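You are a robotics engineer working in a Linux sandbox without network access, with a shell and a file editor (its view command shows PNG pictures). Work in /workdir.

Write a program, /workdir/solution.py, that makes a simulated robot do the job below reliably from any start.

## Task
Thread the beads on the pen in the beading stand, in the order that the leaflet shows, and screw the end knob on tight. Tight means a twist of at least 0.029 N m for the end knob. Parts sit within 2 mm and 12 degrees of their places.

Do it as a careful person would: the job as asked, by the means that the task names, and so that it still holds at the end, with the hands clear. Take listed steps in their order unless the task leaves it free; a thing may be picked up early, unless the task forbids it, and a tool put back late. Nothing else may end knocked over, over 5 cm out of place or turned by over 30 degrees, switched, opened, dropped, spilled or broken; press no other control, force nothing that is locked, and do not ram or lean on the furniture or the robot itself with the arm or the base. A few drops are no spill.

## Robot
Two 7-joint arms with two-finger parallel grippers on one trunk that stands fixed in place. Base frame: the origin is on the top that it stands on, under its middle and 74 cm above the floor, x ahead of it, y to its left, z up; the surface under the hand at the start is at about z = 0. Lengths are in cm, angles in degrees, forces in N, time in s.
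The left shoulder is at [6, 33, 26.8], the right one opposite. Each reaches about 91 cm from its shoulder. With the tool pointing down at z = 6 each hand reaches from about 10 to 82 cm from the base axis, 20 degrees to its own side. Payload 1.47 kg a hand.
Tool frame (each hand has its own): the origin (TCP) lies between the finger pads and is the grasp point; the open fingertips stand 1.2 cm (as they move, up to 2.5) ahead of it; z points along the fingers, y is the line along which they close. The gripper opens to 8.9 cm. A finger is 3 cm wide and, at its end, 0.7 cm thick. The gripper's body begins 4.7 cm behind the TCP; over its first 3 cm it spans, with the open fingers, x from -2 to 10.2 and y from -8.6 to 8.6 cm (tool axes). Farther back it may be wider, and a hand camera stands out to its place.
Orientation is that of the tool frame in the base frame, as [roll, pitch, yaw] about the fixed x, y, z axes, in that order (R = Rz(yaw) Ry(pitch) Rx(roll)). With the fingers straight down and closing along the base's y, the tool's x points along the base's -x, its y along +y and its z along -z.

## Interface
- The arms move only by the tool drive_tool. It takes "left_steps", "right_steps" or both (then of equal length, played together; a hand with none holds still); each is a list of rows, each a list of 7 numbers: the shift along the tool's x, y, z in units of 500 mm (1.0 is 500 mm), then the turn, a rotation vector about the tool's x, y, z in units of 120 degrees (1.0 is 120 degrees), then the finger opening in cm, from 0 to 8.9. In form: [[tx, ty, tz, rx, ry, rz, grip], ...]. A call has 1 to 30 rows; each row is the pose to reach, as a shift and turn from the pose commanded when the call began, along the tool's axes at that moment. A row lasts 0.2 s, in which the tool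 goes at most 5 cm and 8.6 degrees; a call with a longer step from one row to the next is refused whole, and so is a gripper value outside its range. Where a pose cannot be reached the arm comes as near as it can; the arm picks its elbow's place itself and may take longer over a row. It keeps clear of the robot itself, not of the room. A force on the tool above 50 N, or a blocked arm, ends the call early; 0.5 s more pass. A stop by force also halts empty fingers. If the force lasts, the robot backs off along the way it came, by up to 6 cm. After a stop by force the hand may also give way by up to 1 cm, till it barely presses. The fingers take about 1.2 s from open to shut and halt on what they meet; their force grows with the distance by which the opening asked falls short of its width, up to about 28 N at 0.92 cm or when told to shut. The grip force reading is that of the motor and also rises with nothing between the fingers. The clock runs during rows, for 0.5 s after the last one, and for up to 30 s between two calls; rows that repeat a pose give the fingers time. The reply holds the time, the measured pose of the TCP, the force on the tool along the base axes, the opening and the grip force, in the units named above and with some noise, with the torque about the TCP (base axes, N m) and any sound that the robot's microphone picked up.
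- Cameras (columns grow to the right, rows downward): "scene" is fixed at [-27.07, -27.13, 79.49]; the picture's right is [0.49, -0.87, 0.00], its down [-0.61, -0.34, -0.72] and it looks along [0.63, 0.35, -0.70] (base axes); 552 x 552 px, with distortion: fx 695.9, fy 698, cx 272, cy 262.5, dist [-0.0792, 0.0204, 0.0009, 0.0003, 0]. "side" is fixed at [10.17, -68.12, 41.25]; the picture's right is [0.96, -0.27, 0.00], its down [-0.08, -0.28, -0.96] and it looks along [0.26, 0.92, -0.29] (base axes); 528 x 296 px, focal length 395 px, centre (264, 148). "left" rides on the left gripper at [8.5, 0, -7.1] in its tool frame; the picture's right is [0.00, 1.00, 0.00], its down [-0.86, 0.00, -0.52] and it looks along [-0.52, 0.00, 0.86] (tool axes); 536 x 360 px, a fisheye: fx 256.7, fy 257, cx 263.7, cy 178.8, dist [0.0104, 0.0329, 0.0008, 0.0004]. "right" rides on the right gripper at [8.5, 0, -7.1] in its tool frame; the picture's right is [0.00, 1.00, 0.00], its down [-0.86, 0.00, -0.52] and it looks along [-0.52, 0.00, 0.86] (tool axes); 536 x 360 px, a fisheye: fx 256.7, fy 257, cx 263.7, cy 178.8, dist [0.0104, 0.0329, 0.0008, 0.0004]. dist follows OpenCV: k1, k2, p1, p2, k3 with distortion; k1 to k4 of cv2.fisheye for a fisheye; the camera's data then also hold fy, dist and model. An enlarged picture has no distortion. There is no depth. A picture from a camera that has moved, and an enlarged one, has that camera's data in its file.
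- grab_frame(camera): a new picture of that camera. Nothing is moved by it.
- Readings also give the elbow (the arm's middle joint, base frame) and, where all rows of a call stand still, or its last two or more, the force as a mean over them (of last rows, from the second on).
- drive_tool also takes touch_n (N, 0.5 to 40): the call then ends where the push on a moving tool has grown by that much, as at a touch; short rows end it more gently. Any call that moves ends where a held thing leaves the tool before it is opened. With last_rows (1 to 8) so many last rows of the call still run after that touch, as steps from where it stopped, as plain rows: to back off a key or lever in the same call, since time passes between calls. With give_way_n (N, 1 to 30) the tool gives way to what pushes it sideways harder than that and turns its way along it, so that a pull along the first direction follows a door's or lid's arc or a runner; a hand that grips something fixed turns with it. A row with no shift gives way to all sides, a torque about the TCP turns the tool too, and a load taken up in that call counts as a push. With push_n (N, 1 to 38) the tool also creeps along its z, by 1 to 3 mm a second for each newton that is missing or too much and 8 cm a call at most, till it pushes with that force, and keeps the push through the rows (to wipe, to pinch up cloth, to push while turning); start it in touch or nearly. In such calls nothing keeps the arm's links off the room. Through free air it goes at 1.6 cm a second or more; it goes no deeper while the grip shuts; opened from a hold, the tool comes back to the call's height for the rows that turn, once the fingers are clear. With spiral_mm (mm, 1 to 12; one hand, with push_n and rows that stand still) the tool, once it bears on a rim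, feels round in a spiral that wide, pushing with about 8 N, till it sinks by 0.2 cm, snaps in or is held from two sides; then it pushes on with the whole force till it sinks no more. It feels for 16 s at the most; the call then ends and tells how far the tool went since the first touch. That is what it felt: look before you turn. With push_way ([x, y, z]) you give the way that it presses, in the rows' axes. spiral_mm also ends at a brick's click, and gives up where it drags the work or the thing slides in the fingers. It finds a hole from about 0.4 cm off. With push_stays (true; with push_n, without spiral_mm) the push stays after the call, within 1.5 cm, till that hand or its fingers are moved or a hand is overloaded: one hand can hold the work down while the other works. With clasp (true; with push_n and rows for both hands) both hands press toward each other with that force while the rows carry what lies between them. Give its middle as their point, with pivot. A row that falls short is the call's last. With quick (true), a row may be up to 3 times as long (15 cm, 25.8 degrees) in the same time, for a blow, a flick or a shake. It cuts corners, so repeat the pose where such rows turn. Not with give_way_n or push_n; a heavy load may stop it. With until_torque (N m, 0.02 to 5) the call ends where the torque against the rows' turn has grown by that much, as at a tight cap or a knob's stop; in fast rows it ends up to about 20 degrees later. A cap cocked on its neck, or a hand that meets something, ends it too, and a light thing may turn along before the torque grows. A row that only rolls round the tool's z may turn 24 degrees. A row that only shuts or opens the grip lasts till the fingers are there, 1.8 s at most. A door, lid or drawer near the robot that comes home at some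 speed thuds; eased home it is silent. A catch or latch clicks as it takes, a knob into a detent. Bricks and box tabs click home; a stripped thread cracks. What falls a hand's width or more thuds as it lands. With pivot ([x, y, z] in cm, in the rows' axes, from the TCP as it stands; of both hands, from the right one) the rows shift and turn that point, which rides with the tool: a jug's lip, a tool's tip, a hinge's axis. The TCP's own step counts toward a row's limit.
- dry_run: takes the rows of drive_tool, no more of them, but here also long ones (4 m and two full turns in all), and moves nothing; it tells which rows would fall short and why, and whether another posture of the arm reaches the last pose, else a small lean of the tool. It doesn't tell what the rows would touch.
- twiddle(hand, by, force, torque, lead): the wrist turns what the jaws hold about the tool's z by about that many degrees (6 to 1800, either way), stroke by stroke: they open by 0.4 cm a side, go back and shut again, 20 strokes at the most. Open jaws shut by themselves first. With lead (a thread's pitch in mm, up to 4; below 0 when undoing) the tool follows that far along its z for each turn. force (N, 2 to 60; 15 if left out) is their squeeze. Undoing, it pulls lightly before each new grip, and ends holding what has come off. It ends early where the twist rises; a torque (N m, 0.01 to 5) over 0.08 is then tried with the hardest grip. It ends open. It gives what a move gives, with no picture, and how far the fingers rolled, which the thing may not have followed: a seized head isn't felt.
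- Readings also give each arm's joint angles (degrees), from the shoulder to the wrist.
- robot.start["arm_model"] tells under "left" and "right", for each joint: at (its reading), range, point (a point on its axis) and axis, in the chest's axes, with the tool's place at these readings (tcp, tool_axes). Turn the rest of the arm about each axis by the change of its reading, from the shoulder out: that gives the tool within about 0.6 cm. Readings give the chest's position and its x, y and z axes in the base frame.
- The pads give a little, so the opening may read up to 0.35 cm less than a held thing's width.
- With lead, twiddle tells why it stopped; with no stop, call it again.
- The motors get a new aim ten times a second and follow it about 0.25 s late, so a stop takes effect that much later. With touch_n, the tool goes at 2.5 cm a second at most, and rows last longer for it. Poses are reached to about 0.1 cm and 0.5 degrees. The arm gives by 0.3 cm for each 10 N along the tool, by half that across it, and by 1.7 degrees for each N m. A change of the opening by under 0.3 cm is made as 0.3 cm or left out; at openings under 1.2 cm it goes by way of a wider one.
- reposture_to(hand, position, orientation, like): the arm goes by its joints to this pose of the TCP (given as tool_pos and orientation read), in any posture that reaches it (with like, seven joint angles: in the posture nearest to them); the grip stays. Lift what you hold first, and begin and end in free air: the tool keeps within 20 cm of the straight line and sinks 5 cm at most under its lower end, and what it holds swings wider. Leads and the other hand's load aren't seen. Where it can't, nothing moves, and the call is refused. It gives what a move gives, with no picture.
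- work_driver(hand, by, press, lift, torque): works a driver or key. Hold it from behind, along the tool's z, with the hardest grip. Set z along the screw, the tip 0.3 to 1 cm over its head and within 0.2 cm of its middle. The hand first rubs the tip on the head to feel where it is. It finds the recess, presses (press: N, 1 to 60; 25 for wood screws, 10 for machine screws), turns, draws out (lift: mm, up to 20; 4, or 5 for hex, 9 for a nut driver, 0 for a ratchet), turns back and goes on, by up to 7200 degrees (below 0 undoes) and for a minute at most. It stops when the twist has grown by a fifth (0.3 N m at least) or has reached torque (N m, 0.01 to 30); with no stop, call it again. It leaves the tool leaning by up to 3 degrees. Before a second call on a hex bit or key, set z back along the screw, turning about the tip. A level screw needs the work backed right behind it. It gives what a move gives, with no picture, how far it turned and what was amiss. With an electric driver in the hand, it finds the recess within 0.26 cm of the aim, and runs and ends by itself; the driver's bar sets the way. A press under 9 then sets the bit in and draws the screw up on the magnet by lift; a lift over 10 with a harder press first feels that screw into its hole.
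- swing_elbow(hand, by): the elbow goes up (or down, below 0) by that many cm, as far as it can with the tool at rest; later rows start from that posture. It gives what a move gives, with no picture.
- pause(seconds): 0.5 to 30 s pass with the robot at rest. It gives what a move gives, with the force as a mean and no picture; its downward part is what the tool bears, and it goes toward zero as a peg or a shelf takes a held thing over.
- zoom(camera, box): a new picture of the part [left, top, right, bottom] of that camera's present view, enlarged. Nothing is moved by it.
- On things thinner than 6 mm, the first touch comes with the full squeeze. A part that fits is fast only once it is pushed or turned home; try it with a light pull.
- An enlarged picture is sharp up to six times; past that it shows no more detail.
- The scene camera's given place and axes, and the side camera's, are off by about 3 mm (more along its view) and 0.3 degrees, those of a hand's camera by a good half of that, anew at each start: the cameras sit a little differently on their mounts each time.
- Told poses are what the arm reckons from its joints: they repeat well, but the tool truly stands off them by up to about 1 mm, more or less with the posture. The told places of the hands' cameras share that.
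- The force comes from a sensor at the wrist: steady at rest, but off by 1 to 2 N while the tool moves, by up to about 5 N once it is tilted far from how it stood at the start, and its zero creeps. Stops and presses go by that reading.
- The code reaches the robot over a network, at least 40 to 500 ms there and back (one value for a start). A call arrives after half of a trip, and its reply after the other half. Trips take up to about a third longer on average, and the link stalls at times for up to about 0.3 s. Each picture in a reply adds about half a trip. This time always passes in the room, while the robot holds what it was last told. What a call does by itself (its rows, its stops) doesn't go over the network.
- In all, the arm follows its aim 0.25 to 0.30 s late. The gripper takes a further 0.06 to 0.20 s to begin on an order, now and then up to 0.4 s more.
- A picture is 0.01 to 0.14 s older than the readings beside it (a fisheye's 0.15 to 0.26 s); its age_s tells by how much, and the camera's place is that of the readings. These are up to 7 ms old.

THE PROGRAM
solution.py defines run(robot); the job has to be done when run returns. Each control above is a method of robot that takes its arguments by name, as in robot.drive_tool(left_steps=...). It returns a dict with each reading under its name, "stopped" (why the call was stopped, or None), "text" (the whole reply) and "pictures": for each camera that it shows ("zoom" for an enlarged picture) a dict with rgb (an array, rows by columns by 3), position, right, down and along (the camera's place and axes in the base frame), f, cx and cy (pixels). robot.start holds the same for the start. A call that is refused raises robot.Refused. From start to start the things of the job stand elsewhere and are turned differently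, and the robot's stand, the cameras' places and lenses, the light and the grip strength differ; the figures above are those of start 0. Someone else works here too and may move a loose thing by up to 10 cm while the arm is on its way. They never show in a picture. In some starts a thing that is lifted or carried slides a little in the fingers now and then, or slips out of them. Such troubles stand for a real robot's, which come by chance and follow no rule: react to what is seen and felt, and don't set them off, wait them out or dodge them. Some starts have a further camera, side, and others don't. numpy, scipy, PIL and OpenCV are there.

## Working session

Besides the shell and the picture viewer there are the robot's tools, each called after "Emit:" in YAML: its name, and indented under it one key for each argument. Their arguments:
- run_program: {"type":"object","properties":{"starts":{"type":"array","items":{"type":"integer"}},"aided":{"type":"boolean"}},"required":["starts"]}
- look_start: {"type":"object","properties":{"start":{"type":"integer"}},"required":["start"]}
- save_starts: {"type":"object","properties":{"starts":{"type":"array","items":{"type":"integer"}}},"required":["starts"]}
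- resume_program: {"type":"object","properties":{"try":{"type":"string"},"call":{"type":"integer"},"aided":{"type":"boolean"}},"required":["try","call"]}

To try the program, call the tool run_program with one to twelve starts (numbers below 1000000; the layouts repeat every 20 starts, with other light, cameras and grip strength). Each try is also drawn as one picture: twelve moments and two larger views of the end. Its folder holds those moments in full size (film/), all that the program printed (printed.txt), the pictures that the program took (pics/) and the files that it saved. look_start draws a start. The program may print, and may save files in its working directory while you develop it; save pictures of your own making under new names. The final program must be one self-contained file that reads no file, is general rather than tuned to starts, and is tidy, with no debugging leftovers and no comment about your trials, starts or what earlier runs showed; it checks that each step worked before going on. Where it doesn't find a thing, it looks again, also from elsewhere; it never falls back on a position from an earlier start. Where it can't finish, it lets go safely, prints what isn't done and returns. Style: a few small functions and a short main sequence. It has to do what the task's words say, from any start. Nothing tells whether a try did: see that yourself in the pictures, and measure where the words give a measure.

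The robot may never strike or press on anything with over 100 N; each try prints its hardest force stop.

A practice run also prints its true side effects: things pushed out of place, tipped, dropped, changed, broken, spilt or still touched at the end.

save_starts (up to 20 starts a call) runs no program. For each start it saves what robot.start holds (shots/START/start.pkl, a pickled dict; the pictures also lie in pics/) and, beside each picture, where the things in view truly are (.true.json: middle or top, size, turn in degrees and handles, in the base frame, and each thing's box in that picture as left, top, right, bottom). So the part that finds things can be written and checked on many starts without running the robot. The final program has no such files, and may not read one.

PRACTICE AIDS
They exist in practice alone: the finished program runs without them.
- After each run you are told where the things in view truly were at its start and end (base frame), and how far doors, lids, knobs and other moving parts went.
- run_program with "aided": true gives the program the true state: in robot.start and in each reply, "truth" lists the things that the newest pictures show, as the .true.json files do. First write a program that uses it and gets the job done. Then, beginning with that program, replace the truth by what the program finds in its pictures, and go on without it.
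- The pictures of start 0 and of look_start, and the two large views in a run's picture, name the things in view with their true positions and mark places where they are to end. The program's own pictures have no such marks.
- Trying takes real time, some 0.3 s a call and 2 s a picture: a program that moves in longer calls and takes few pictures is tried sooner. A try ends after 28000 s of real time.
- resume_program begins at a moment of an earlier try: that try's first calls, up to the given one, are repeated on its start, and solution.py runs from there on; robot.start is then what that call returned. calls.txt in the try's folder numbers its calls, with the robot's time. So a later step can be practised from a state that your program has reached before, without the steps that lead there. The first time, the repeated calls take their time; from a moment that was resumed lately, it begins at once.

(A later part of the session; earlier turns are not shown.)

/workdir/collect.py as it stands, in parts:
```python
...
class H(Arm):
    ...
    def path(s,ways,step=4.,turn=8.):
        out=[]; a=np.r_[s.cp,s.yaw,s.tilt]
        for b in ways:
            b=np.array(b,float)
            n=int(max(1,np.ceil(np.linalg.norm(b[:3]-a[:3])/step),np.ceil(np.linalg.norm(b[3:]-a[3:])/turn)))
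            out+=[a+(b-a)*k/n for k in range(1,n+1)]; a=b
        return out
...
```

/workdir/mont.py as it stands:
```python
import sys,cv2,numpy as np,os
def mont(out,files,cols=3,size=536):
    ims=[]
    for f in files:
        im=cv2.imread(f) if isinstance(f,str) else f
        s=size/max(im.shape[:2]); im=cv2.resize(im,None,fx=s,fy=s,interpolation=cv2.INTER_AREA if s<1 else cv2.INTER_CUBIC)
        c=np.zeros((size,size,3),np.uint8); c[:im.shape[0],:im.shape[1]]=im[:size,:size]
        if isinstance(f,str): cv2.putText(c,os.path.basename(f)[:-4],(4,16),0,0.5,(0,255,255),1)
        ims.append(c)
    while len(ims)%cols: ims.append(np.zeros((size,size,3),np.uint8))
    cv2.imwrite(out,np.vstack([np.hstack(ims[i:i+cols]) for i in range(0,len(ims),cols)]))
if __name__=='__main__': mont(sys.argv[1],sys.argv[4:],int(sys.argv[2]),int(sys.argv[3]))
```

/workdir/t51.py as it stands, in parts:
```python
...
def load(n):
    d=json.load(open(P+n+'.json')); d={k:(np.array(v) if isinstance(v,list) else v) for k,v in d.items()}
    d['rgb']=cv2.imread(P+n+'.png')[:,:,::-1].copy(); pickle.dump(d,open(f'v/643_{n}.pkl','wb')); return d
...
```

```bash
cd /workdir && ls runs/052_start650/film | tr '\n' ' ' && python3 - <<'E'
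import glob,cv2,os,re
from mont import mont
ims=[]
for d in sorted(glob.glob('runs/052_start*')):
    Z=sorted(glob.glob(d+'/pics/*_zoom.png'),key=lambda f:int(os.path.basename(f).split('_')[0]))
    im=cv2.imread(Z[-1]); cv2.putText(im,d[-3:],(10,50),0,1.6,(0,255,255),3); ims.append(im)
Z=sorted(glob.glob('runs/052_start650/pics/*_zoom.png'),key=lambda f:int(os.path.basename(f).split('_')[0]))
ims.append(cv2.imread(Z[0]))
mont('v/end52.png',ims,4,380)
E
```

```text
00_0s.png 01_24s.png 02_61s.png 03_88s.png 04_112s.png 05_166s.png 06_210s.png 07_288s.png 08_361s.png 09_448s.png 10_612s.png 11_655s.png 
```

View /workdir/v/end52.png

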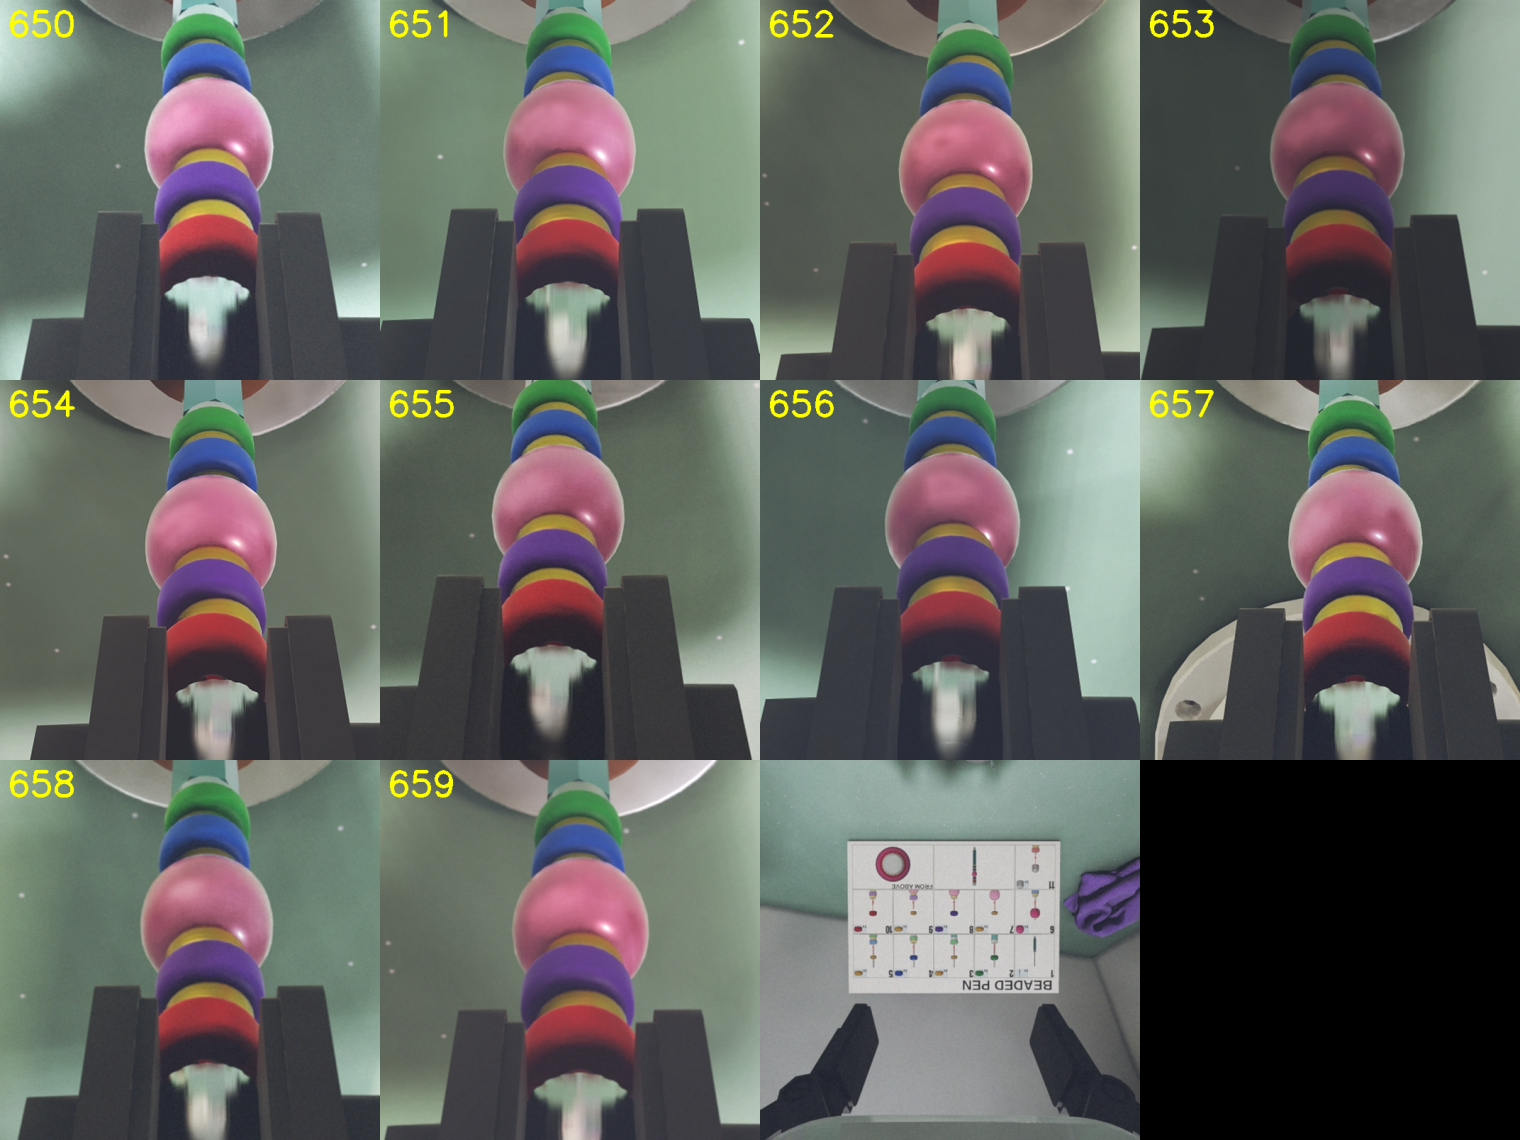

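View /workdir/runs/052_start657/film.png

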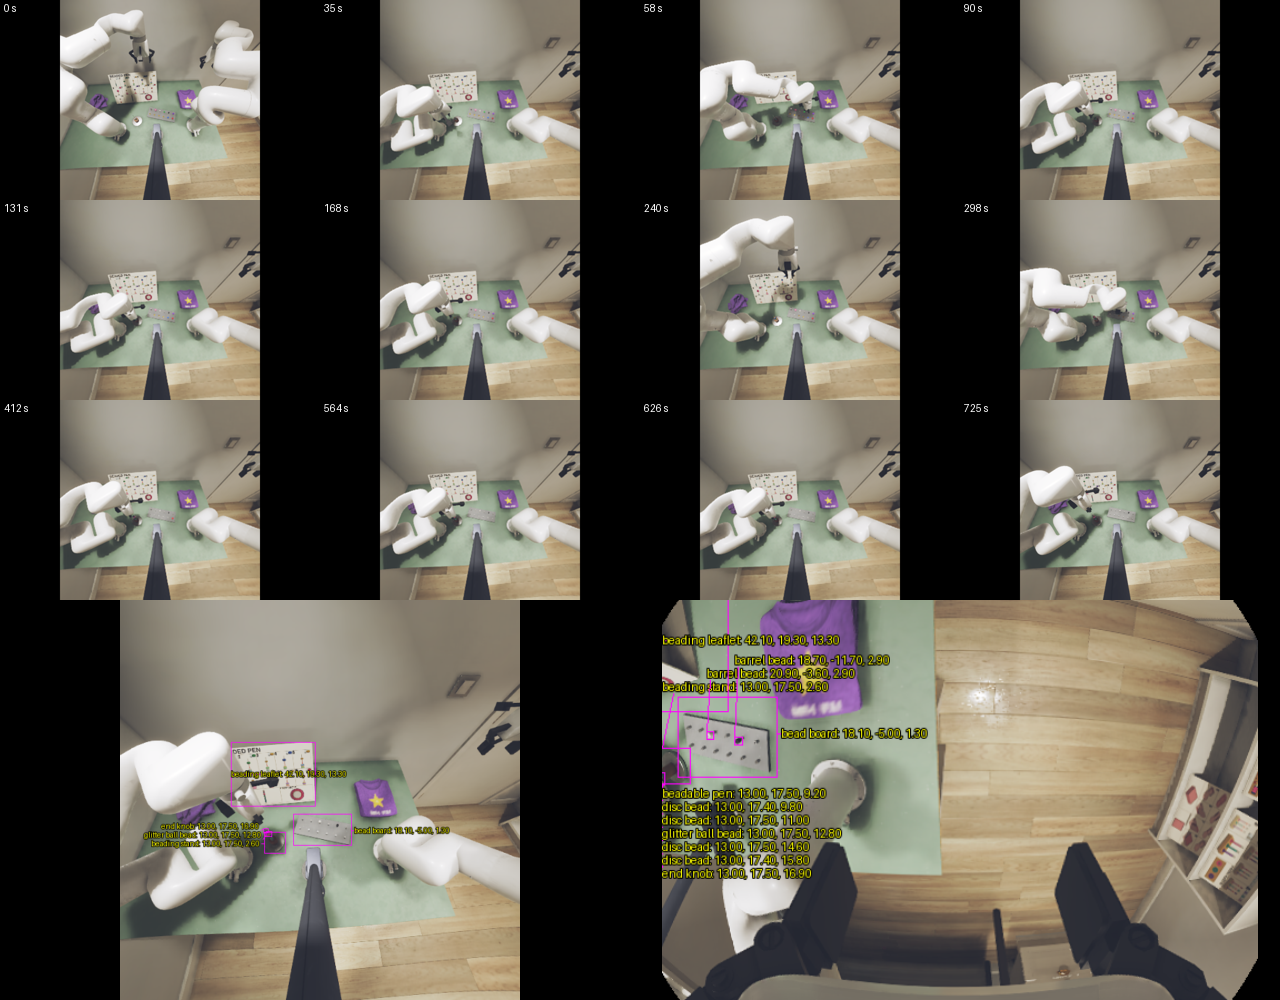

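Emit:
run_program:
  starts: [660,661,662,663,664,665,666,667,668,669]

```text
start 660: the program ran to its end; ended at 669 s after 521 calls; force stops 0; side effects: none; picture: runs/053_start660/film.png
truly, at the start (base frame, cm): beadable pen middle [23.0, 22.5, 9.2], turned -90.0 degrees; disc bead middle [24.7, -1.2, 2.6], turned 107.0 degrees; spacer bead middle [16.6, 9.5, 2.5], turned 107.0 degrees; disc bead middle [21.6, -6.6, 2.6], turned 107.0 degrees; spacer bead middle [17.9, 5.4, 2.5], turned 107.0 degrees; glitter ball bead middle [22.3, 6.8, 3.1], turned 107.0 degrees; spacer bead middle [19.1, 1.4, 2.5], turned 107.0 degrees; disc bead middle [27.2, -9.2, 2.6], turned 107.0 degrees; spacer bead middle [20.4, -2.6, 2.5], turned 107.0 degrees; disc bead middle [22.8, -10.6, 2.6], turned 107.0 degrees; end knob middle [21.0, 10.8, 2.9], turned 107.0 degrees; barrel bead middle [26.0, -5.2, 2.9], turned 107.0 degrees; folded purple t-shirt middle [43.0, -28.0, 3.1], turned -89.0 degrees; folded purple t-shirt middle [44.0, -27.5, 1.0], turned -91.0 degrees; beading leaflet middle [51.8, 26.1, 13.3], turned -96.0 degrees; barrel bead middle [23.5, 2.8, 2.9], turned 107.0 degrees
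truly, at the end (base frame, cm): beadable pen middle [23.0, 22.5, 9.2], turned -97.0 degrees; disc bead middle [23.1, 22.5, 9.8], turned 118.0 degrees; spacer bead middle [23.0, 22.5, 10.4], turned 165.0 degrees; disc bead middle [23.0, 22.6, 11.0], turned 136.0 degrees; spacer bead middle [23.0, 22.5, 11.6], turned 86.0 degrees; glitter ball bead middle [23.0, 22.5, 12.8], turned 116.0 degrees; spacer bead middle [23.0, 22.5, 14.0], turned 74.0 degrees; disc bead middle [23.0, 22.5, 14.6], turned 118.0 degrees; spacer bead middle [23.0, 22.5, 15.2], turned -23.0 degrees; disc bead middle [23.0, 22.5, 15.8], turned 132.0 degrees; end knob middle [23.0, 22.5, 16.9], turned 75.0 degrees; beading stand middle [23.0, 22.5, 2.6], turned -90.0 degrees; barrel bead middle [23.6, 2.9, 2.9], turned 107.0 degrees; beading leaflet middle [51.8, 26.1, 13.3], turned -96.0 degrees; bead board middle [22.1, 0.2, 1.3], turned -73.0 degrees; barrel bead middle [26.1, -5.1, 2.9], turned 107.0 degrees
The beads are threaded and the end knob is tight.

start 661: the program ran to its end; ended at 693 s after 532 calls; force stops 0; side effects: none; picture: runs/053_start661/film.png
truly, at the start (base frame, cm): beadable pen middle [18.0, 22.5, 9.2], turned -90.0 degrees; disc bead middle [15.8, -1.3, 2.6], turned 76.0 degrees; spacer bead middle [14.4, 12.0, 2.5], turned 76.0 degrees; disc bead middle [10.3, -4.3, 2.6], turned 76.0 degrees; spacer bead middle [13.4, 8.0, 2.5], turned 76.0 degrees; glitter ball bead middle [17.8, 6.9, 3.1], turned 76.0 degrees; spacer bead middle [12.3, 3.9, 2.5], turned 76.0 degrees; disc bead middle [13.8, -9.5, 2.6], turned 76.0 degrees; spacer bead middle [11.3, -0.2, 2.5], turned 76.0 degrees; disc bead middle [9.3, -8.3, 2.6], turned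 76.0 degrees; end knob middle [18.8, 10.9, 2.9], turned 76.0 degrees; beading leaflet middle [42.7, 11.2, 13.3], turned -69.0 degrees; folded purple t-shirt middle [38.0, -28.0, 3.1], turned -89.0 degrees; folded purple t-shirt middle [39.0, -27.6, 1.0], turned -91.0 degrees; beading stand middle [18.0, 22.5, 2.6], turned -90.0 degrees; barrel bead middle [16.8, 2.8, 2.9], turned 76.0 degrees
truly, at the end (base frame, cm): beadable pen middle [18.0, 22.5, 9.2], turned -96.0 degrees; disc bead middle [18.0, 22.5, 9.8], turned 31.0 degrees; spacer bead middle [18.0, 22.5, 10.4], turned 40.0 degrees; disc bead middle [18.0, 22.5, 11.0], turned 73.0 degrees; spacer bead middle [18.0, 22.5, 11.6], turned 1.0 degrees; glitter ball bead middle [18.0, 22.5, 12.8], turned -29.0 degrees; spacer bead middle [18.0, 22.5, 14.0], turned 42.0 degrees; disc bead middle [18.0, 22.5, 14.6], turned 62.0 degrees; spacer bead middle [18.0, 22.5, 15.2], turned 39.0 degrees; disc bead middle [18.0, 22.5, 15.8], turned 68.0 degrees; end knob middle [18.0, 22.5, 16.9], turned -69.0 degrees; beading stand middle [18.0, 22.5, 2.6], turned -90.0 degrees; barrel bead middle [16.8, 2.8, 2.9], turned 76.0 degrees; beading leaflet middle [42.7, 11.2, 13.3], turned -69.0 degrees; bead board middle [14.1, 1.3, 1.3], turned -104.0 degrees; barrel bead middle [14.8, -5.4, 2.9], turned 76.0 degrees
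The beads are threaded and the end knob is tight.

start 662: the program ran to its end; ended at 693 s after 532 calls; force stops 0; side effects: none; picture: runs/053_start662/film.png
truly, at the start (base frame, cm): beadable pen middle [28.0, 27.5, 9.2], turned -90.0 degrees; disc bead middle [24.4, 0.4, 2.6], turned 59.0 degrees; spacer bead middle [26.8, 13.6, 2.5], turned 59.0 degrees; disc bead middle [18.3, -0.9, 2.6], turned 59.0 degrees; spacer bead middle [24.7, 10.0, 2.5], turned 59.0 degrees; glitter ball bead middle [28.6, 7.7, 3.1], turned 59.0 degrees; spacer bead middle [22.5, 6.4, 2.5], turned 59.0 degrees; disc bead middle [20.1, -6.8, 2.6], turned 59.0 degrees; spacer bead middle [20.4, 2.8, 2.5], turned 59.0 degrees; disc bead middle [16.1, -4.5, 2.6], turned 59.0 degrees; end knob middle [30.8, 11.3, 2.9], turned 59.0 degrees; beading leaflet middle [55.5, 20.4, 13.3], turned -82.0 degrees; beading stand middle [28.0, 27.5, 2.6], turned -90.0 degrees; folded purple t-shirt middle [48.0, -23.0, 3.1], turned -89.0 degrees; barrel bead middle [26.5, 4.0, 2.9], turned 59.0 degrees; barrel bead middle [22.2, -3.2, 2.9], turned 59.0 degrees
truly, at the end (base frame, cm): beadable pen middle [28.2, 27.5, 9.2], turned -99.0 degrees; disc bead middle [28.1, 27.5, 9.8], turned 85.0 degrees; spacer bead middle [28.2, 27.5, 10.4], turned 101.0 degrees; disc bead middle [28.2, 27.5, 11.0], turned 56.0 degrees; spacer bead middle [28.2, 27.5, 11.6], turned 101.0 degrees; glitter ball bead middle [28.2, 27.5, 12.8], turned 88.0 degrees; spacer bead middle [28.2, 27.5, 14.0], turned 95.0 degrees; disc bead middle [28.2, 27.5, 14.6], turned 102.0 degrees; spacer bead middle [28.2, 27.5, 15.2], turned 88.0 degrees; disc bead middle [28.2, 27.5, 15.8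], turned 65.0 degrees; end knob middle [28.2, 27.5, 16.9], turned 47.0 degrees; beading stand middle [28.2, 27.5, 2.6], turned -93.0 degrees; beading leaflet middle [55.5, 20.4, 13.3], turned -82.0 degrees; barrel bead middle [26.5, 4.1, 2.9], turned 60.0 degrees; bead board middle [23.5, 3.4, 1.3], turned -120.0 degrees; barrel bead middle [22.3, -3.2, 2.9], turned 60.0 degrees
The beads are threaded and the end knob is tight.

start 663: the program ran to its end; ended at 693 s after 511 calls; force stops 0; side effects: none; picture: runs/053_start663/film.png
truly, at the start (base frame, cm): beadable pen middle [28.0, 17.5, 9.2], turned -90.0 degrees; disc bead middle [26.2, -7.4, 2.6], turned 99.0 degrees; spacer bead middle [19.8, 4.3, 2.5], turned 99.0 degrees; disc bead middle [22.3, -12.3, 2.6], turned 99.0 degrees; spacer bead middle [20.4, 0.2, 2.5], turned 99.0 degrees; glitter ball bead middle [25.0, 0.9, 3.1], turned 99.0 degrees; spacer bead middle [21.1, -4.0, 2.5], turned 99.0 degrees; disc bead middle [27.5, -15.7, 2.6], turned 99.0 degrees; spacer bead middle [21.7, -8.1, 2.5], turned 99.0 degrees; disc bead middle [22.9, -16.4, 2.6], turned 99.0 degrees; end knob middle [24.4, 5.0, 2.9], turned 99.0 degrees; beading leaflet middle [55.1, 17.2, 13.3], turned -94.0 degrees; folded purple t-shirt middle [48.0, -32.9, 3.1], turned -89.0 degrees; folded purple t-shirt middle [49.0, -32.5, 1.0], turned -91.0 degrees; barrel bead middle [25.6, -3.3, 2.9], turned 99.0 degrees; beading stand middle [28.0, 17.5, 2.6], turned -90.0 degrees
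truly, at the end (base frame, cm): beadable pen middle [28.0, 17.5, 9.2], turned -97.0 degrees; disc bead middle [28.0, 17.5, 9.8], turned 106.0 degrees; spacer bead middle [28.0, 17.6, 10.4], turned 125.0 degrees; disc bead middle [28.0, 17.5, 11.0], turned 138.0 degrees; spacer bead middle [28.0, 17.5, 11.6], turned 113.0 degrees; glitter ball bead middle [28.0, 17.5, 12.8], turned 116.0 degrees; spacer bead middle [28.0, 17.5, 14.0], turned 115.0 degrees; disc bead middle [28.1, 17.5, 14.6], turned 106.0 degrees; spacer bead middle [28.1, 17.5, 15.2], turned 105.0 degrees; disc bead middle [28.0, 17.5, 15.8], turned 120.0 degrees; end knob middle [28.0, 17.5, 16.9], turned 69.0 degrees; beading stand middle [28.0, 17.5, 2.6], turned -90.0 degrees; beading leaflet middle [55.1, 17.2, 13.3], turned -94.0 degrees; barrel bead middle [25.7, -3.3, 2.9], turned 99.0 degrees; bead board middle [23.7, -5.7, 1.3], turned -81.0 degrees; barrel bead middle [27.0, -11.6, 2.9], turned 99.0 degrees
The beads are threaded and the end knob is tight.

start 664: the program ran to its end; ended at 800 s after 634 calls; force stops 0; side effects: none; picture: runs/053_start664/film.png
truly, at the start (base frame, cm): beadable pen middle [18.0, 27.5, 9.2], turned -90.0 degrees; disc bead middle [18.0, 1.7, 2.6], turned 60.0 degrees; spacer bead middle [20.3, 14.9, 2.5], turned 60.0 degrees; disc bead middle [11.9, 0.4, 2.6], turned 60.0 degrees; spacer bead middle [18.2, 11.3, 2.5], turned 60.0 degrees; glitter ball bead middle [22.2, 9.0, 3.1], turned 60.0 degrees; spacer bead middle [16.1, 7.6, 2.5], turned 60.0 degrees; disc bead middle [13.8, -5.6, 2.6], turned 60.0 degrees; spacer bead middle [14.0, 4.0, 2.5], turned 60.0 degrees; disc bead middle [9.8, -3.3, 2.6], turned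 60.0 degrees; end knob middle [24.3, 12.6, 2.9], turned 60.0 degrees; beading leaflet middle [46.4, 15.6, 13.3], turned -90.0 degrees; purple t-shirt middle [37.3, 68.9, 3.4], its own corners (two of the hem, then the upper outer ends) [[35.8, 64.5, 0.1], [35.4, 70.0, 0.1], [35.4, 78.8, 0.1], [42.5, 64.4, 0.1]], the middle of its top edge [37.5, 71.9, 5.7], 19% lying open; folded purple t-shirt middle [38.0, -23.0, 3.1], turned -89.0 degrees; folded purple t-shirt middle [39.0, -22.6, 1.0], turned -91.0 degrees; beading stand middle [18.0, 27.5, 2.6], turned -90.0 degrees
truly, at the end (base frame, cm): beadable pen middle [18.0, 27.5, 9.2], turned -96.0 degrees; disc bead middle [18.0, 27.5, 9.8], turned -7.0 degrees; spacer bead middle [18.0, 27.5, 10.4], turned -7.0 degrees; disc bead middle [18.0, 27.5, 11.0], turned 38.0 degrees; spacer bead middle [18.0, 27.5, 11.6], turned -44.0 degrees; glitter ball bead middle [18.0, 27.5, 12.8], turned -44.0 degrees; spacer bead middle [18.0, 27.5, 14.0], turned -32.0 degrees; disc bead middle [18.0, 27.5, 14.6], turned 35.0 degrees; spacer bead middle [18.0, 27.5, 15.2], turned 9.0 degrees; disc bead middle [18.0, 27.5, 15.8], turned 53.0 degrees; end knob middle [18.0, 27.5, 16.9], turned -98.0 degrees; beading stand middle [18.0, 27.5, 2.6], turned -90.0 degrees; barrel bead middle [20.1, 5.3, 2.9], turned 60.0 degrees; beading leaflet middle [46.4, 15.6, 13.3], turned -90.0 degrees; bead board middle [17.1, 4.7, 1.3], turned -120.0 degrees; barrel bead middle [15.9, -1.9, 2.9], turned 60.0 degrees
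The beads are threaded and the end knob is tight.

start 665: the program ran to its end; ended at 896 s after 649 calls; force stops 0; side effects: none; picture: runs/053_start665/film.png
truly, at the start (base frame, cm): beadable pen middle [18.0, 27.5, 9.2], turned -90.0 degrees; disc bead middle [24.7, 2.2, 2.6], turned 76.0 degrees; spacer bead middle [23.3, 15.5, 2.5], turned 76.0 degrees; disc bead middle [19.2, -0.8, 2.6], turned 76.0 degrees; spacer bead middle [22.3, 11.4, 2.5], turned 76.0 degrees; glitter ball bead middle [26.7, 10.3, 3.1], turned 76.0 degrees; spacer bead middle [21.2, 7.4, 2.5], turned 76.0 degrees; disc bead middle [22.6, -6.0, 2.6], turned 76.0 degrees; spacer bead middle [20.2, 3.3, 2.5], turned 76.0 degrees; disc bead middle [18.1, -4.8, 2.6], turned 76.0 degrees; end knob middle [27.8, 14.4, 2.9], turned 76.0 degrees; beading leaflet middle [42.7, 28.9, 13.3], turned -90.0 degrees; beading stand middle [18.0, 27.5, 2.6], turned -90.0 degrees; barrel bead middle [25.7, 6.2, 2.9], turned 76.0 degrees; bead board middle [23.0, 4.8, 1.3], turned -104.0 degrees; folded purple t-shirt middle [38.0, -23.0, 3.1], turned -89.0 degrees
truly, at the end (base frame, cm): beadable pen middle [18.0, 27.5, 9.2], turned -96.0 degrees; disc bead middle [18.0, 27.5, 9.8], turned -9.0 degrees; spacer bead middle [18.0, 27.6, 10.4], turned -21.0 degrees; disc bead middle [18.0, 27.6, 11.0], turned 1.0 degrees; spacer bead middle [18.0, 27.6, 11.6], turned -23.0 degrees; glitter ball bead middle [18.0, 27.5, 12.8], turned -105.0 degrees; spacer bead middle [18.0, 27.5, 14.0], turned -22.0 degrees; disc bead middle [18.0, 27.5, 14.6], turned -8.0 degrees; spacer bead middle [18.0, 27.5, 15.2], turned -21.0 degrees; disc bead middle [18.0, 27.5, 15.8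], turned 20.0 degrees; end knob middle [18.0, 27.5, 16.9], turned -164.0 degrees; beading stand middle [18.0, 27.5, 2.6], turned -90.0 degrees; beading leaflet middle [42.7, 28.9, 13.3], turned -90.0 degrees; barrel bead middle [25.7, 6.2, 2.9], turned 76.0 degrees; bead board middle [23.0, 4.8, 1.3], turned -104.0 degrees; barrel bead middle [23.6, -1.9, 2.9], turned 76.0 degrees
The beads are threaded and the end knob is tight.

start 666: the program ran to its end; ended at 735 s after 511 calls; force stops 0; side effects: none; picture: runs/053_start666/film.png
truly, at the start (base frame, cm): beadable pen middle [28.0, 22.5, 9.2], turned -90.0 degrees; disc bead middle [33.2, -1.4, 2.6], turned 99.0 degrees; spacer bead middle [26.7, 10.4, 2.5], turned 99.0 degrees; disc bead middle [29.2, -6.2, 2.6], turned 99.0 degrees; spacer bead middle [27.4, 6.3, 2.5], turned 99.0 degrees; glitter ball bead middle [31.9, 6.9, 3.1], turned 99.0 degrees; spacer bead middle [28.0, 2.1, 2.5], turned 99.0 degrees; disc bead middle [34.4, -9.7, 2.6], turned 99.0 degrees; spacer bead middle [28.6, -2.0, 2.5], turned 99.0 degrees; disc bead middle [29.9, -10.4, 2.6], turned 99.0 degrees; end knob middle [31.3, 11.1, 2.9], turned 99.0 degrees; beading leaflet middle [55.9, 20.3, 13.3], turned -86.0 degrees; beading stand middle [28.0, 22.5, 2.6], turned -90.0 degrees; barrel bead middle [32.5, 2.8, 2.9], turned 99.0 degrees; bead board middle [30.6, 0.4, 1.3], turned -81.0 degrees; barrel bead middle [33.8, -5.5, 2.9], turned 99.0 degrees
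truly, at the end (base frame, cm): beadable pen middle [28.0, 22.5, 9.2], turned -97.0 degrees; disc bead middle [28.0, 22.5, 9.8], turned 133.0 degrees; spacer bead middle [28.1, 22.5, 10.4], turned 138.0 degrees; disc bead middle [28.0, 22.5, 11.0], turned 124.0 degrees; spacer bead middle [28.0, 22.5, 11.6], turned 129.0 degrees; glitter ball bead middle [28.0, 22.5, 12.8], turned 115.0 degrees; spacer bead middle [28.0, 22.5, 14.0], turned 114.0 degrees; disc bead middle [28.1, 22.5, 14.6], turned 129.0 degrees; spacer bead middle [28.1, 22.5, 15.2], turned 120.0 degrees; disc bead middle [28.1, 22.5, 15.8], turned 117.0 degrees; end knob middle [28.0, 22.5, 16.9], turned 64.0 degrees; beading stand middle [28.0, 22.5, 2.6], turned -90.0 degrees; barrel bead middle [32.5, 2.8, 2.9], turned 99.0 degrees; beading leaflet middle [55.9, 20.3, 13.3], turned -86.0 degrees; bead board middle [30.5, 0.4, 1.3], turned -81.0 degrees; barrel bead middle [33.8, -5.5, 2.9], turned 99.0 degrees
The beads are threaded and the end knob is tight.

start 667: the program ran to its end; ended at 676 s after 532 calls; force stops 0; side effects: none; picture: runs/053_start667/film.png
truly, at the start (base frame, cm): beadable pen middle [28.0, 22.5, 9.2], turned -90.0 degrees; disc bead middle [34.7, -3.5, 2.6], turned 71.0 degrees; spacer bead middle [34.4, 9.9, 2.5], turned 71.0 degrees; disc bead middle [28.9, -6.0, 2.6], turned 71.0 degrees; spacer bead middle [33.0, 6.0, 2.5], turned 71.0 degrees; glitter ball bead middle [37.4, 4.5, 3.1], turned 71.0 degrees; spacer bead middle [31.7, 2.0, 2.5], turned 71.0 degrees; disc bead middle [31.9, -11.4, 2.6], turned 71.0 degrees; spacer bead middle [30.3, -2.0, 2.5], turned 71.0 degrees; disc bead middle [27.6, -9.9, 2.6], turned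 71.0 degrees; end knob middle [38.7, 8.4, 2.9], turned 71.0 degrees; beading leaflet middle [56.6, 17.9, 13.3], turned -98.0 degrees; barrel bead middle [36.0, 0.5, 2.9], turned 71.0 degrees; beading stand middle [28.0, 22.5, 2.6], turned -90.0 degrees; bead board middle [33.2, -0.7, 1.3], turned -109.0 degrees; barrel bead middle [33.3, -7.5, 2.9], turned 71.0 degrees
truly, at the end (base frame, cm): beadable pen middle [28.0, 22.5, 9.2], turned -96.0 degrees; disc bead middle [28.1, 22.5, 9.8], turned 82.0 degrees; spacer bead middle [28.0, 22.4, 10.4], turned 76.0 degrees; disc bead middle [28.0, 22.5, 11.0], turned 95.0 degrees; spacer bead middle [28.0, 22.5, 11.6], turned 80.0 degrees; glitter ball bead middle [28.0, 22.5, 12.8], turned 116.0 degrees; spacer bead middle [28.0, 22.5, 14.0], turned 70.0 degrees; disc bead middle [28.0, 22.5, 14.6], turned 95.0 degrees; spacer bead middle [28.0, 22.5, 15.2], turned 83.0 degrees; disc bead middle [28.0, 22.5, 15.8], turned 101.0 degrees; end knob middle [28.0, 22.5, 16.9], turned 52.0 degrees; beading stand middle [28.0, 22.5, 2.6], turned -90.0 degrees; beading leaflet middle [56.6, 17.9, 13.3], turned -98.0 degrees; barrel bead middle [36.0, 0.4, 2.9], turned 71.0 degrees; bead board middle [33.1, -0.8, 1.3], turned -109.0 degrees; barrel bead middle [33.3, -7.5, 2.9], turned 71.0 degrees
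The beads are threaded and the end knob is tight.

start 668: the program ran to its end; ended at 796 s after 528 calls; force stops 0; side effects: none; picture: runs/053_start668/film.png
truly, at the start (base frame, cm): beadable pen middle [18.0, 12.5, 9.2], turned -90.0 degrees; disc bead middle [21.7, -8.7, 2.6], turned 120.0 degrees; spacer bead middle [11.5, 0.0, 2.5], turned 120.0 degrees; disc bead middle [19.8, -14.6, 2.6], turned 120.0 degrees; spacer bead middle [13.5, -3.7, 2.5], turned 120.0 degrees; glitter ball bead middle [17.5, -1.4, 3.1], turned 120.0 degrees; spacer bead middle [15.6, -7.3, 2.5], turned 120.0 degrees; disc bead middle [25.9, -16.0, 2.6], turned 120.0 degrees; spacer bead middle [17.7, -11.0, 2.5], turned 120.0 degrees; disc bead middle [21.9, -18.2, 2.6], turned 120.0 degrees; end knob middle [15.4, 2.3, 2.9], turned 120.0 degrees; beading leaflet middle [44.9, 1.6, 13.3], turned -93.0 degrees; barrel bead middle [23.8, -12.3, 2.9], turned 120.0 degrees; barrel bead middle [19.6, -5.0, 2.9], turned 120.0 degrees; folded purple t-shirt middle [38.0, -38.0, 3.1], turned -89.0 degrees
truly, at the end (base frame, cm): beadable pen middle [18.0, 12.5, 9.2], turned -96.0 degrees; disc bead middle [18.0, 12.5, 9.8], turned 128.0 degrees; spacer bead middle [18.0, 12.5, 10.4], turned 46.0 degrees; disc bead middle [18.0, 12.5, 11.0], turned 135.0 degrees; spacer bead middle [18.0, 12.5, 11.6], turned 76.0 degrees; glitter ball bead middle [18.0, 12.5, 12.8], turned 84.0 degrees; spacer bead middle [18.0, 12.5, 14.0], turned 84.0 degrees; disc bead middle [18.0, 12.5, 14.6], turned 122.0 degrees; spacer bead middle [18.0, 12.5, 15.2], turned 143.0 degrees; disc bead middle [18.0, 12.5, 15.8], turned 132.0 degrees; end knob middle [18.0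, 12.5, 16.9], turned -41.0 degrees; beading stand middle [18.0, 12.5, 2.6], turned -90.0 degrees; barrel bead middle [19.6, -5.0, 2.9], turned 120.0 degrees; beading leaflet middle [44.9, 1.6, 13.3], turned -93.0 degrees; bead board middle [18.7, -8.0, 1.3], turned -60.0 degrees; barrel bead middle [23.8, -12.3, 2.9], turned 120.0 degrees
The beads are threaded and the end knob is tight.

start 669: the program ran to its end; ended at 910 s after 562 calls; force stops 0; side effects: none; picture: runs/053_start669/film.png
truly, at the start (base frame, cm): beadable pen middle [18.0, 17.5, 9.2], turned -90.0 degrees; disc bead middle [22.0, -5.5, 2.6], turned 97.0 degrees; spacer bead middle [16.0, 6.5, 2.5], turned 97.0 degrees; disc bead middle [17.9, -10.2, 2.6], turned 97.0 degrees; spacer bead middle [16.5, 2.3, 2.5], turned 97.0 degrees; glitter ball bead middle [21.1, 2.8, 3.1], turned 97.0 degrees; spacer bead middle [17.0, -1.9, 2.5], turned 97.0 degrees; disc bead middle [23.0, -13.8, 2.6], turned 97.0 degrees; spacer bead middle [17.4, -6.0, 2.5], turned 97.0 degrees; disc bead middle [18.4, -14.4, 2.6], turned 97.0 degrees; end knob middle [20.6, 7.0, 2.9], turned 97.0 degrees; folded purple t-shirt middle [38.0, -33.0, 3.1], turned -89.0 degrees; folded purple t-shirt middle [39.0, -32.5, 1.0], turned -91.0 degrees; beading leaflet middle [46.3, 5.4, 13.3], turned -97.0 degrees; barrel bead middle [22.5, -9.7, 2.9], turned 97.0 degrees; barrel bead middle [21.5, -1.3, 2.9], turned 97.0 degrees
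truly, at the end (base frame, cm): beadable pen middle [18.0, 17.5, 9.2], turned -96.0 degrees; disc bead middle [18.0, 17.5, 9.8], turned 96.0 degrees; spacer bead middle [17.9, 17.5, 10.4], turned 15.0 degrees; disc bead middle [17.9, 17.5, 11.0], turned 105.0 degrees; spacer bead middle [18.0, 17.5, 11.6], turned 37.0 degrees; glitter ball bead middle [18.0, 17.5, 12.8], turned 95.0 degrees; spacer bead middle [18.0, 17.5, 14.0], turned 50.0 degrees; disc bead middle [18.0, 17.5, 14.6], turned 102.0 degrees; spacer bead middle [18.0, 17.5, 15.2], turned 83.0 degrees; disc bead middle [18.0, 17.5, 15.8], turned 108.0 degrees; end knob middle [18.0, 17.5, 16.9], turned 41.0 degrees; beading stand middle [18.0, 17.5, 2.6], turned -90.0 degrees; barrel bead middle [21.5, -1.2, 2.9], turned 96.0 degrees; bead board middle [19.5, -3.6, 1.3], turned -84.0 degrees; beading leaflet middle [46.3, 5.4, 13.3], turned -97.0 degrees; barrel bead middle [22.5, -9.6, 2.9], turned 96.0 degrees
The beads are threaded and the end knob is tight.
```

```bash
cd /workdir && python3 - <<'E'
import glob,cv2,os,json,collections
from mont import mont
ims=[]
for d in sorted(glob.glob('runs/05[23]_start*')):
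    Z=sorted(glob.glob(d+'/pics/*_zoom.png'),key=lambda f:int(os.path.basename(f).split('_')[0]))
    calls=collections.Counter(l.split()[-1] for l in open(d+'/calls.txt'))
    wide=sum(380<json.load(open(f[:-3]+'json'))['f']<430 for f in Z)
    print(d[-3:],len(Z),dict(calls),'wide',wide)
    if '053_' in d:
        im=cv2.imread(Z[-1]); cv2.putText(im,d[-3:],(10,50),0,1.6,(0,255,255),3); ims.append(im)
mont('v/end53.png',ims,5,300)
E
```

```text
650 76 {'grab_frame': 13, 'drive_tool': 376, 'reposture_to': 13, 'zoom': 76, 'dry_run': 34} wide 0
651 80 {'grab_frame': 13, 'drive_tool': 389, 'reposture_to': 13, 'zoom': 80, 'dry_run': 36} wide 0
652 76 {'grab_frame': 13, 'drive_tool': 376, 'reposture_to': 13, 'zoom': 76, 'dry_run': 34} wide 0
653 76 {'grab_frame': 13, 'drive_tool': 379, 'reposture_to': 13, 'zoom': 76, 'dry_run': 34} wide 0
654 78 {'grab_frame': 13, 'drive_tool': 381, 'reposture_to': 13, 'zoom': 78, 'dry_run': 35} wide 0
655 78 {'grab_frame': 13, 'drive_tool': 381, 'reposture_to': 13, 'zoom': 78, 'dry_run': 35} wide 0
656 76 {'grab_frame': 13, 'drive_tool': 376, 'reposture_to': 13, 'zoom': 76, 'dry_run': 34} wide 0
657 76 {'grab_frame': 13, 'drive_tool': 380, 'reposture_to': 13, 'zoom': 76, 'dry_run': 34} wide 0
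658 80 {'grab_frame': 14, 'drive_tool': 388, 'reposture_to': 14, 'zoom': 80, 'dry_run': 36} wide 0
659 80 {'grab_frame': 13, 'drive_tool': 390, 'reposture_to': 13, 'zoom': 80, 'dry_run': 36} wide 0
660 78 {'grab_frame': 14, 'drive_tool': 380, 'reposture_to': 14, 'zoom': 78, 'dry_run': 35} wide 0
661 76 {'grab_frame': 14, 'drive_tool': 395, 'reposture_to': 15, 'zoom': 76, 'dry_run': 32} wide 0
662 80 {'grab_frame': 13, 'drive_tool': 390, 'reposture_to': 13, 'zoom': 80, 'dry_run': 36} wide 0
663 76 {'grab_frame': 13, 'drive_tool': 375, 'reposture_to': 13, 'zoom': 76, 'dry_run': 34} wide 0
664 78 {'grab_frame': 15, 'drive_tool': 488, 'reposture_to': 16, 'zoom': 78, 'dry_run': 37} wide 0
665 81 {'grab_frame': 17, 'drive_tool': 495, 'reposture_to': 18, 'zoom': 81, 'dry_run': 38} wide 0
666 76 {'grab_frame': 13, 'drive_tool': 375, 'reposture_to': 13, 'zoom': 76, 'dry_run': 34} wide 0
667 80 {'grab_frame': 14, 'drive_tool': 388, 'reposture_to': 14, 'zoom': 80, 'dry_run': 36} wide 0
668 78 {'grab_frame': 15, 'drive_tool': 385, 'reposture_to': 15, 'zoom': 78, 'dry_run': 35} wide 0
669 86 {'grab_frame': 17, 'drive_tool': 403, 'reposture_to': 17, 'zoom': 86, 'dry_run': 39} wide 0
```

View /workdir/v/end53.png

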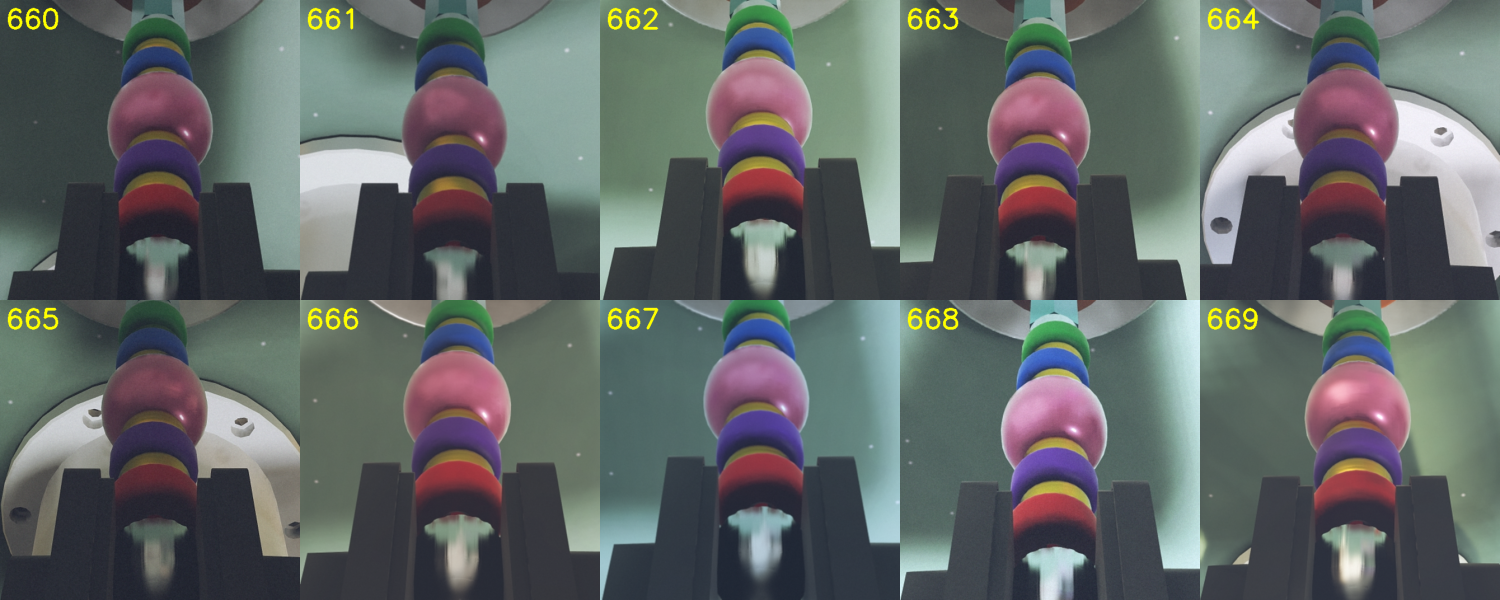

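```bash
cd /workdir && python3 - <<'E'
import glob,cv2,os
from mont import mont
for s in ('665','669'):
    Z=sorted(glob.glob(f'runs/053_start{s}/pics/*_zoom.png'),key=lambda f:int(os.path.basename(f).split('_')[0]))
    mont(f'v/all{s}.png',Z,12,128)
E
cmp sol.py solution.py && cmp solution.py runs/053_start669/solution.py && echo same; awk 'length>120' solution.py | wc -l; grep -n -E "open\(|truth|pickle|import " solution.py; python3 -m pyflakes solution.py 2>&1 | head
```

```text
same
0
6:from collections import namedtuple
7:from itertools import islice, product
9:import cv2
10:import numpy as np
11:from numpy.linalg import norm
12:from scipy.optimize import linear_sum_assignment
13:from scipy.spatial.transform import Rotation
python3.13: No module named pyflakes
```

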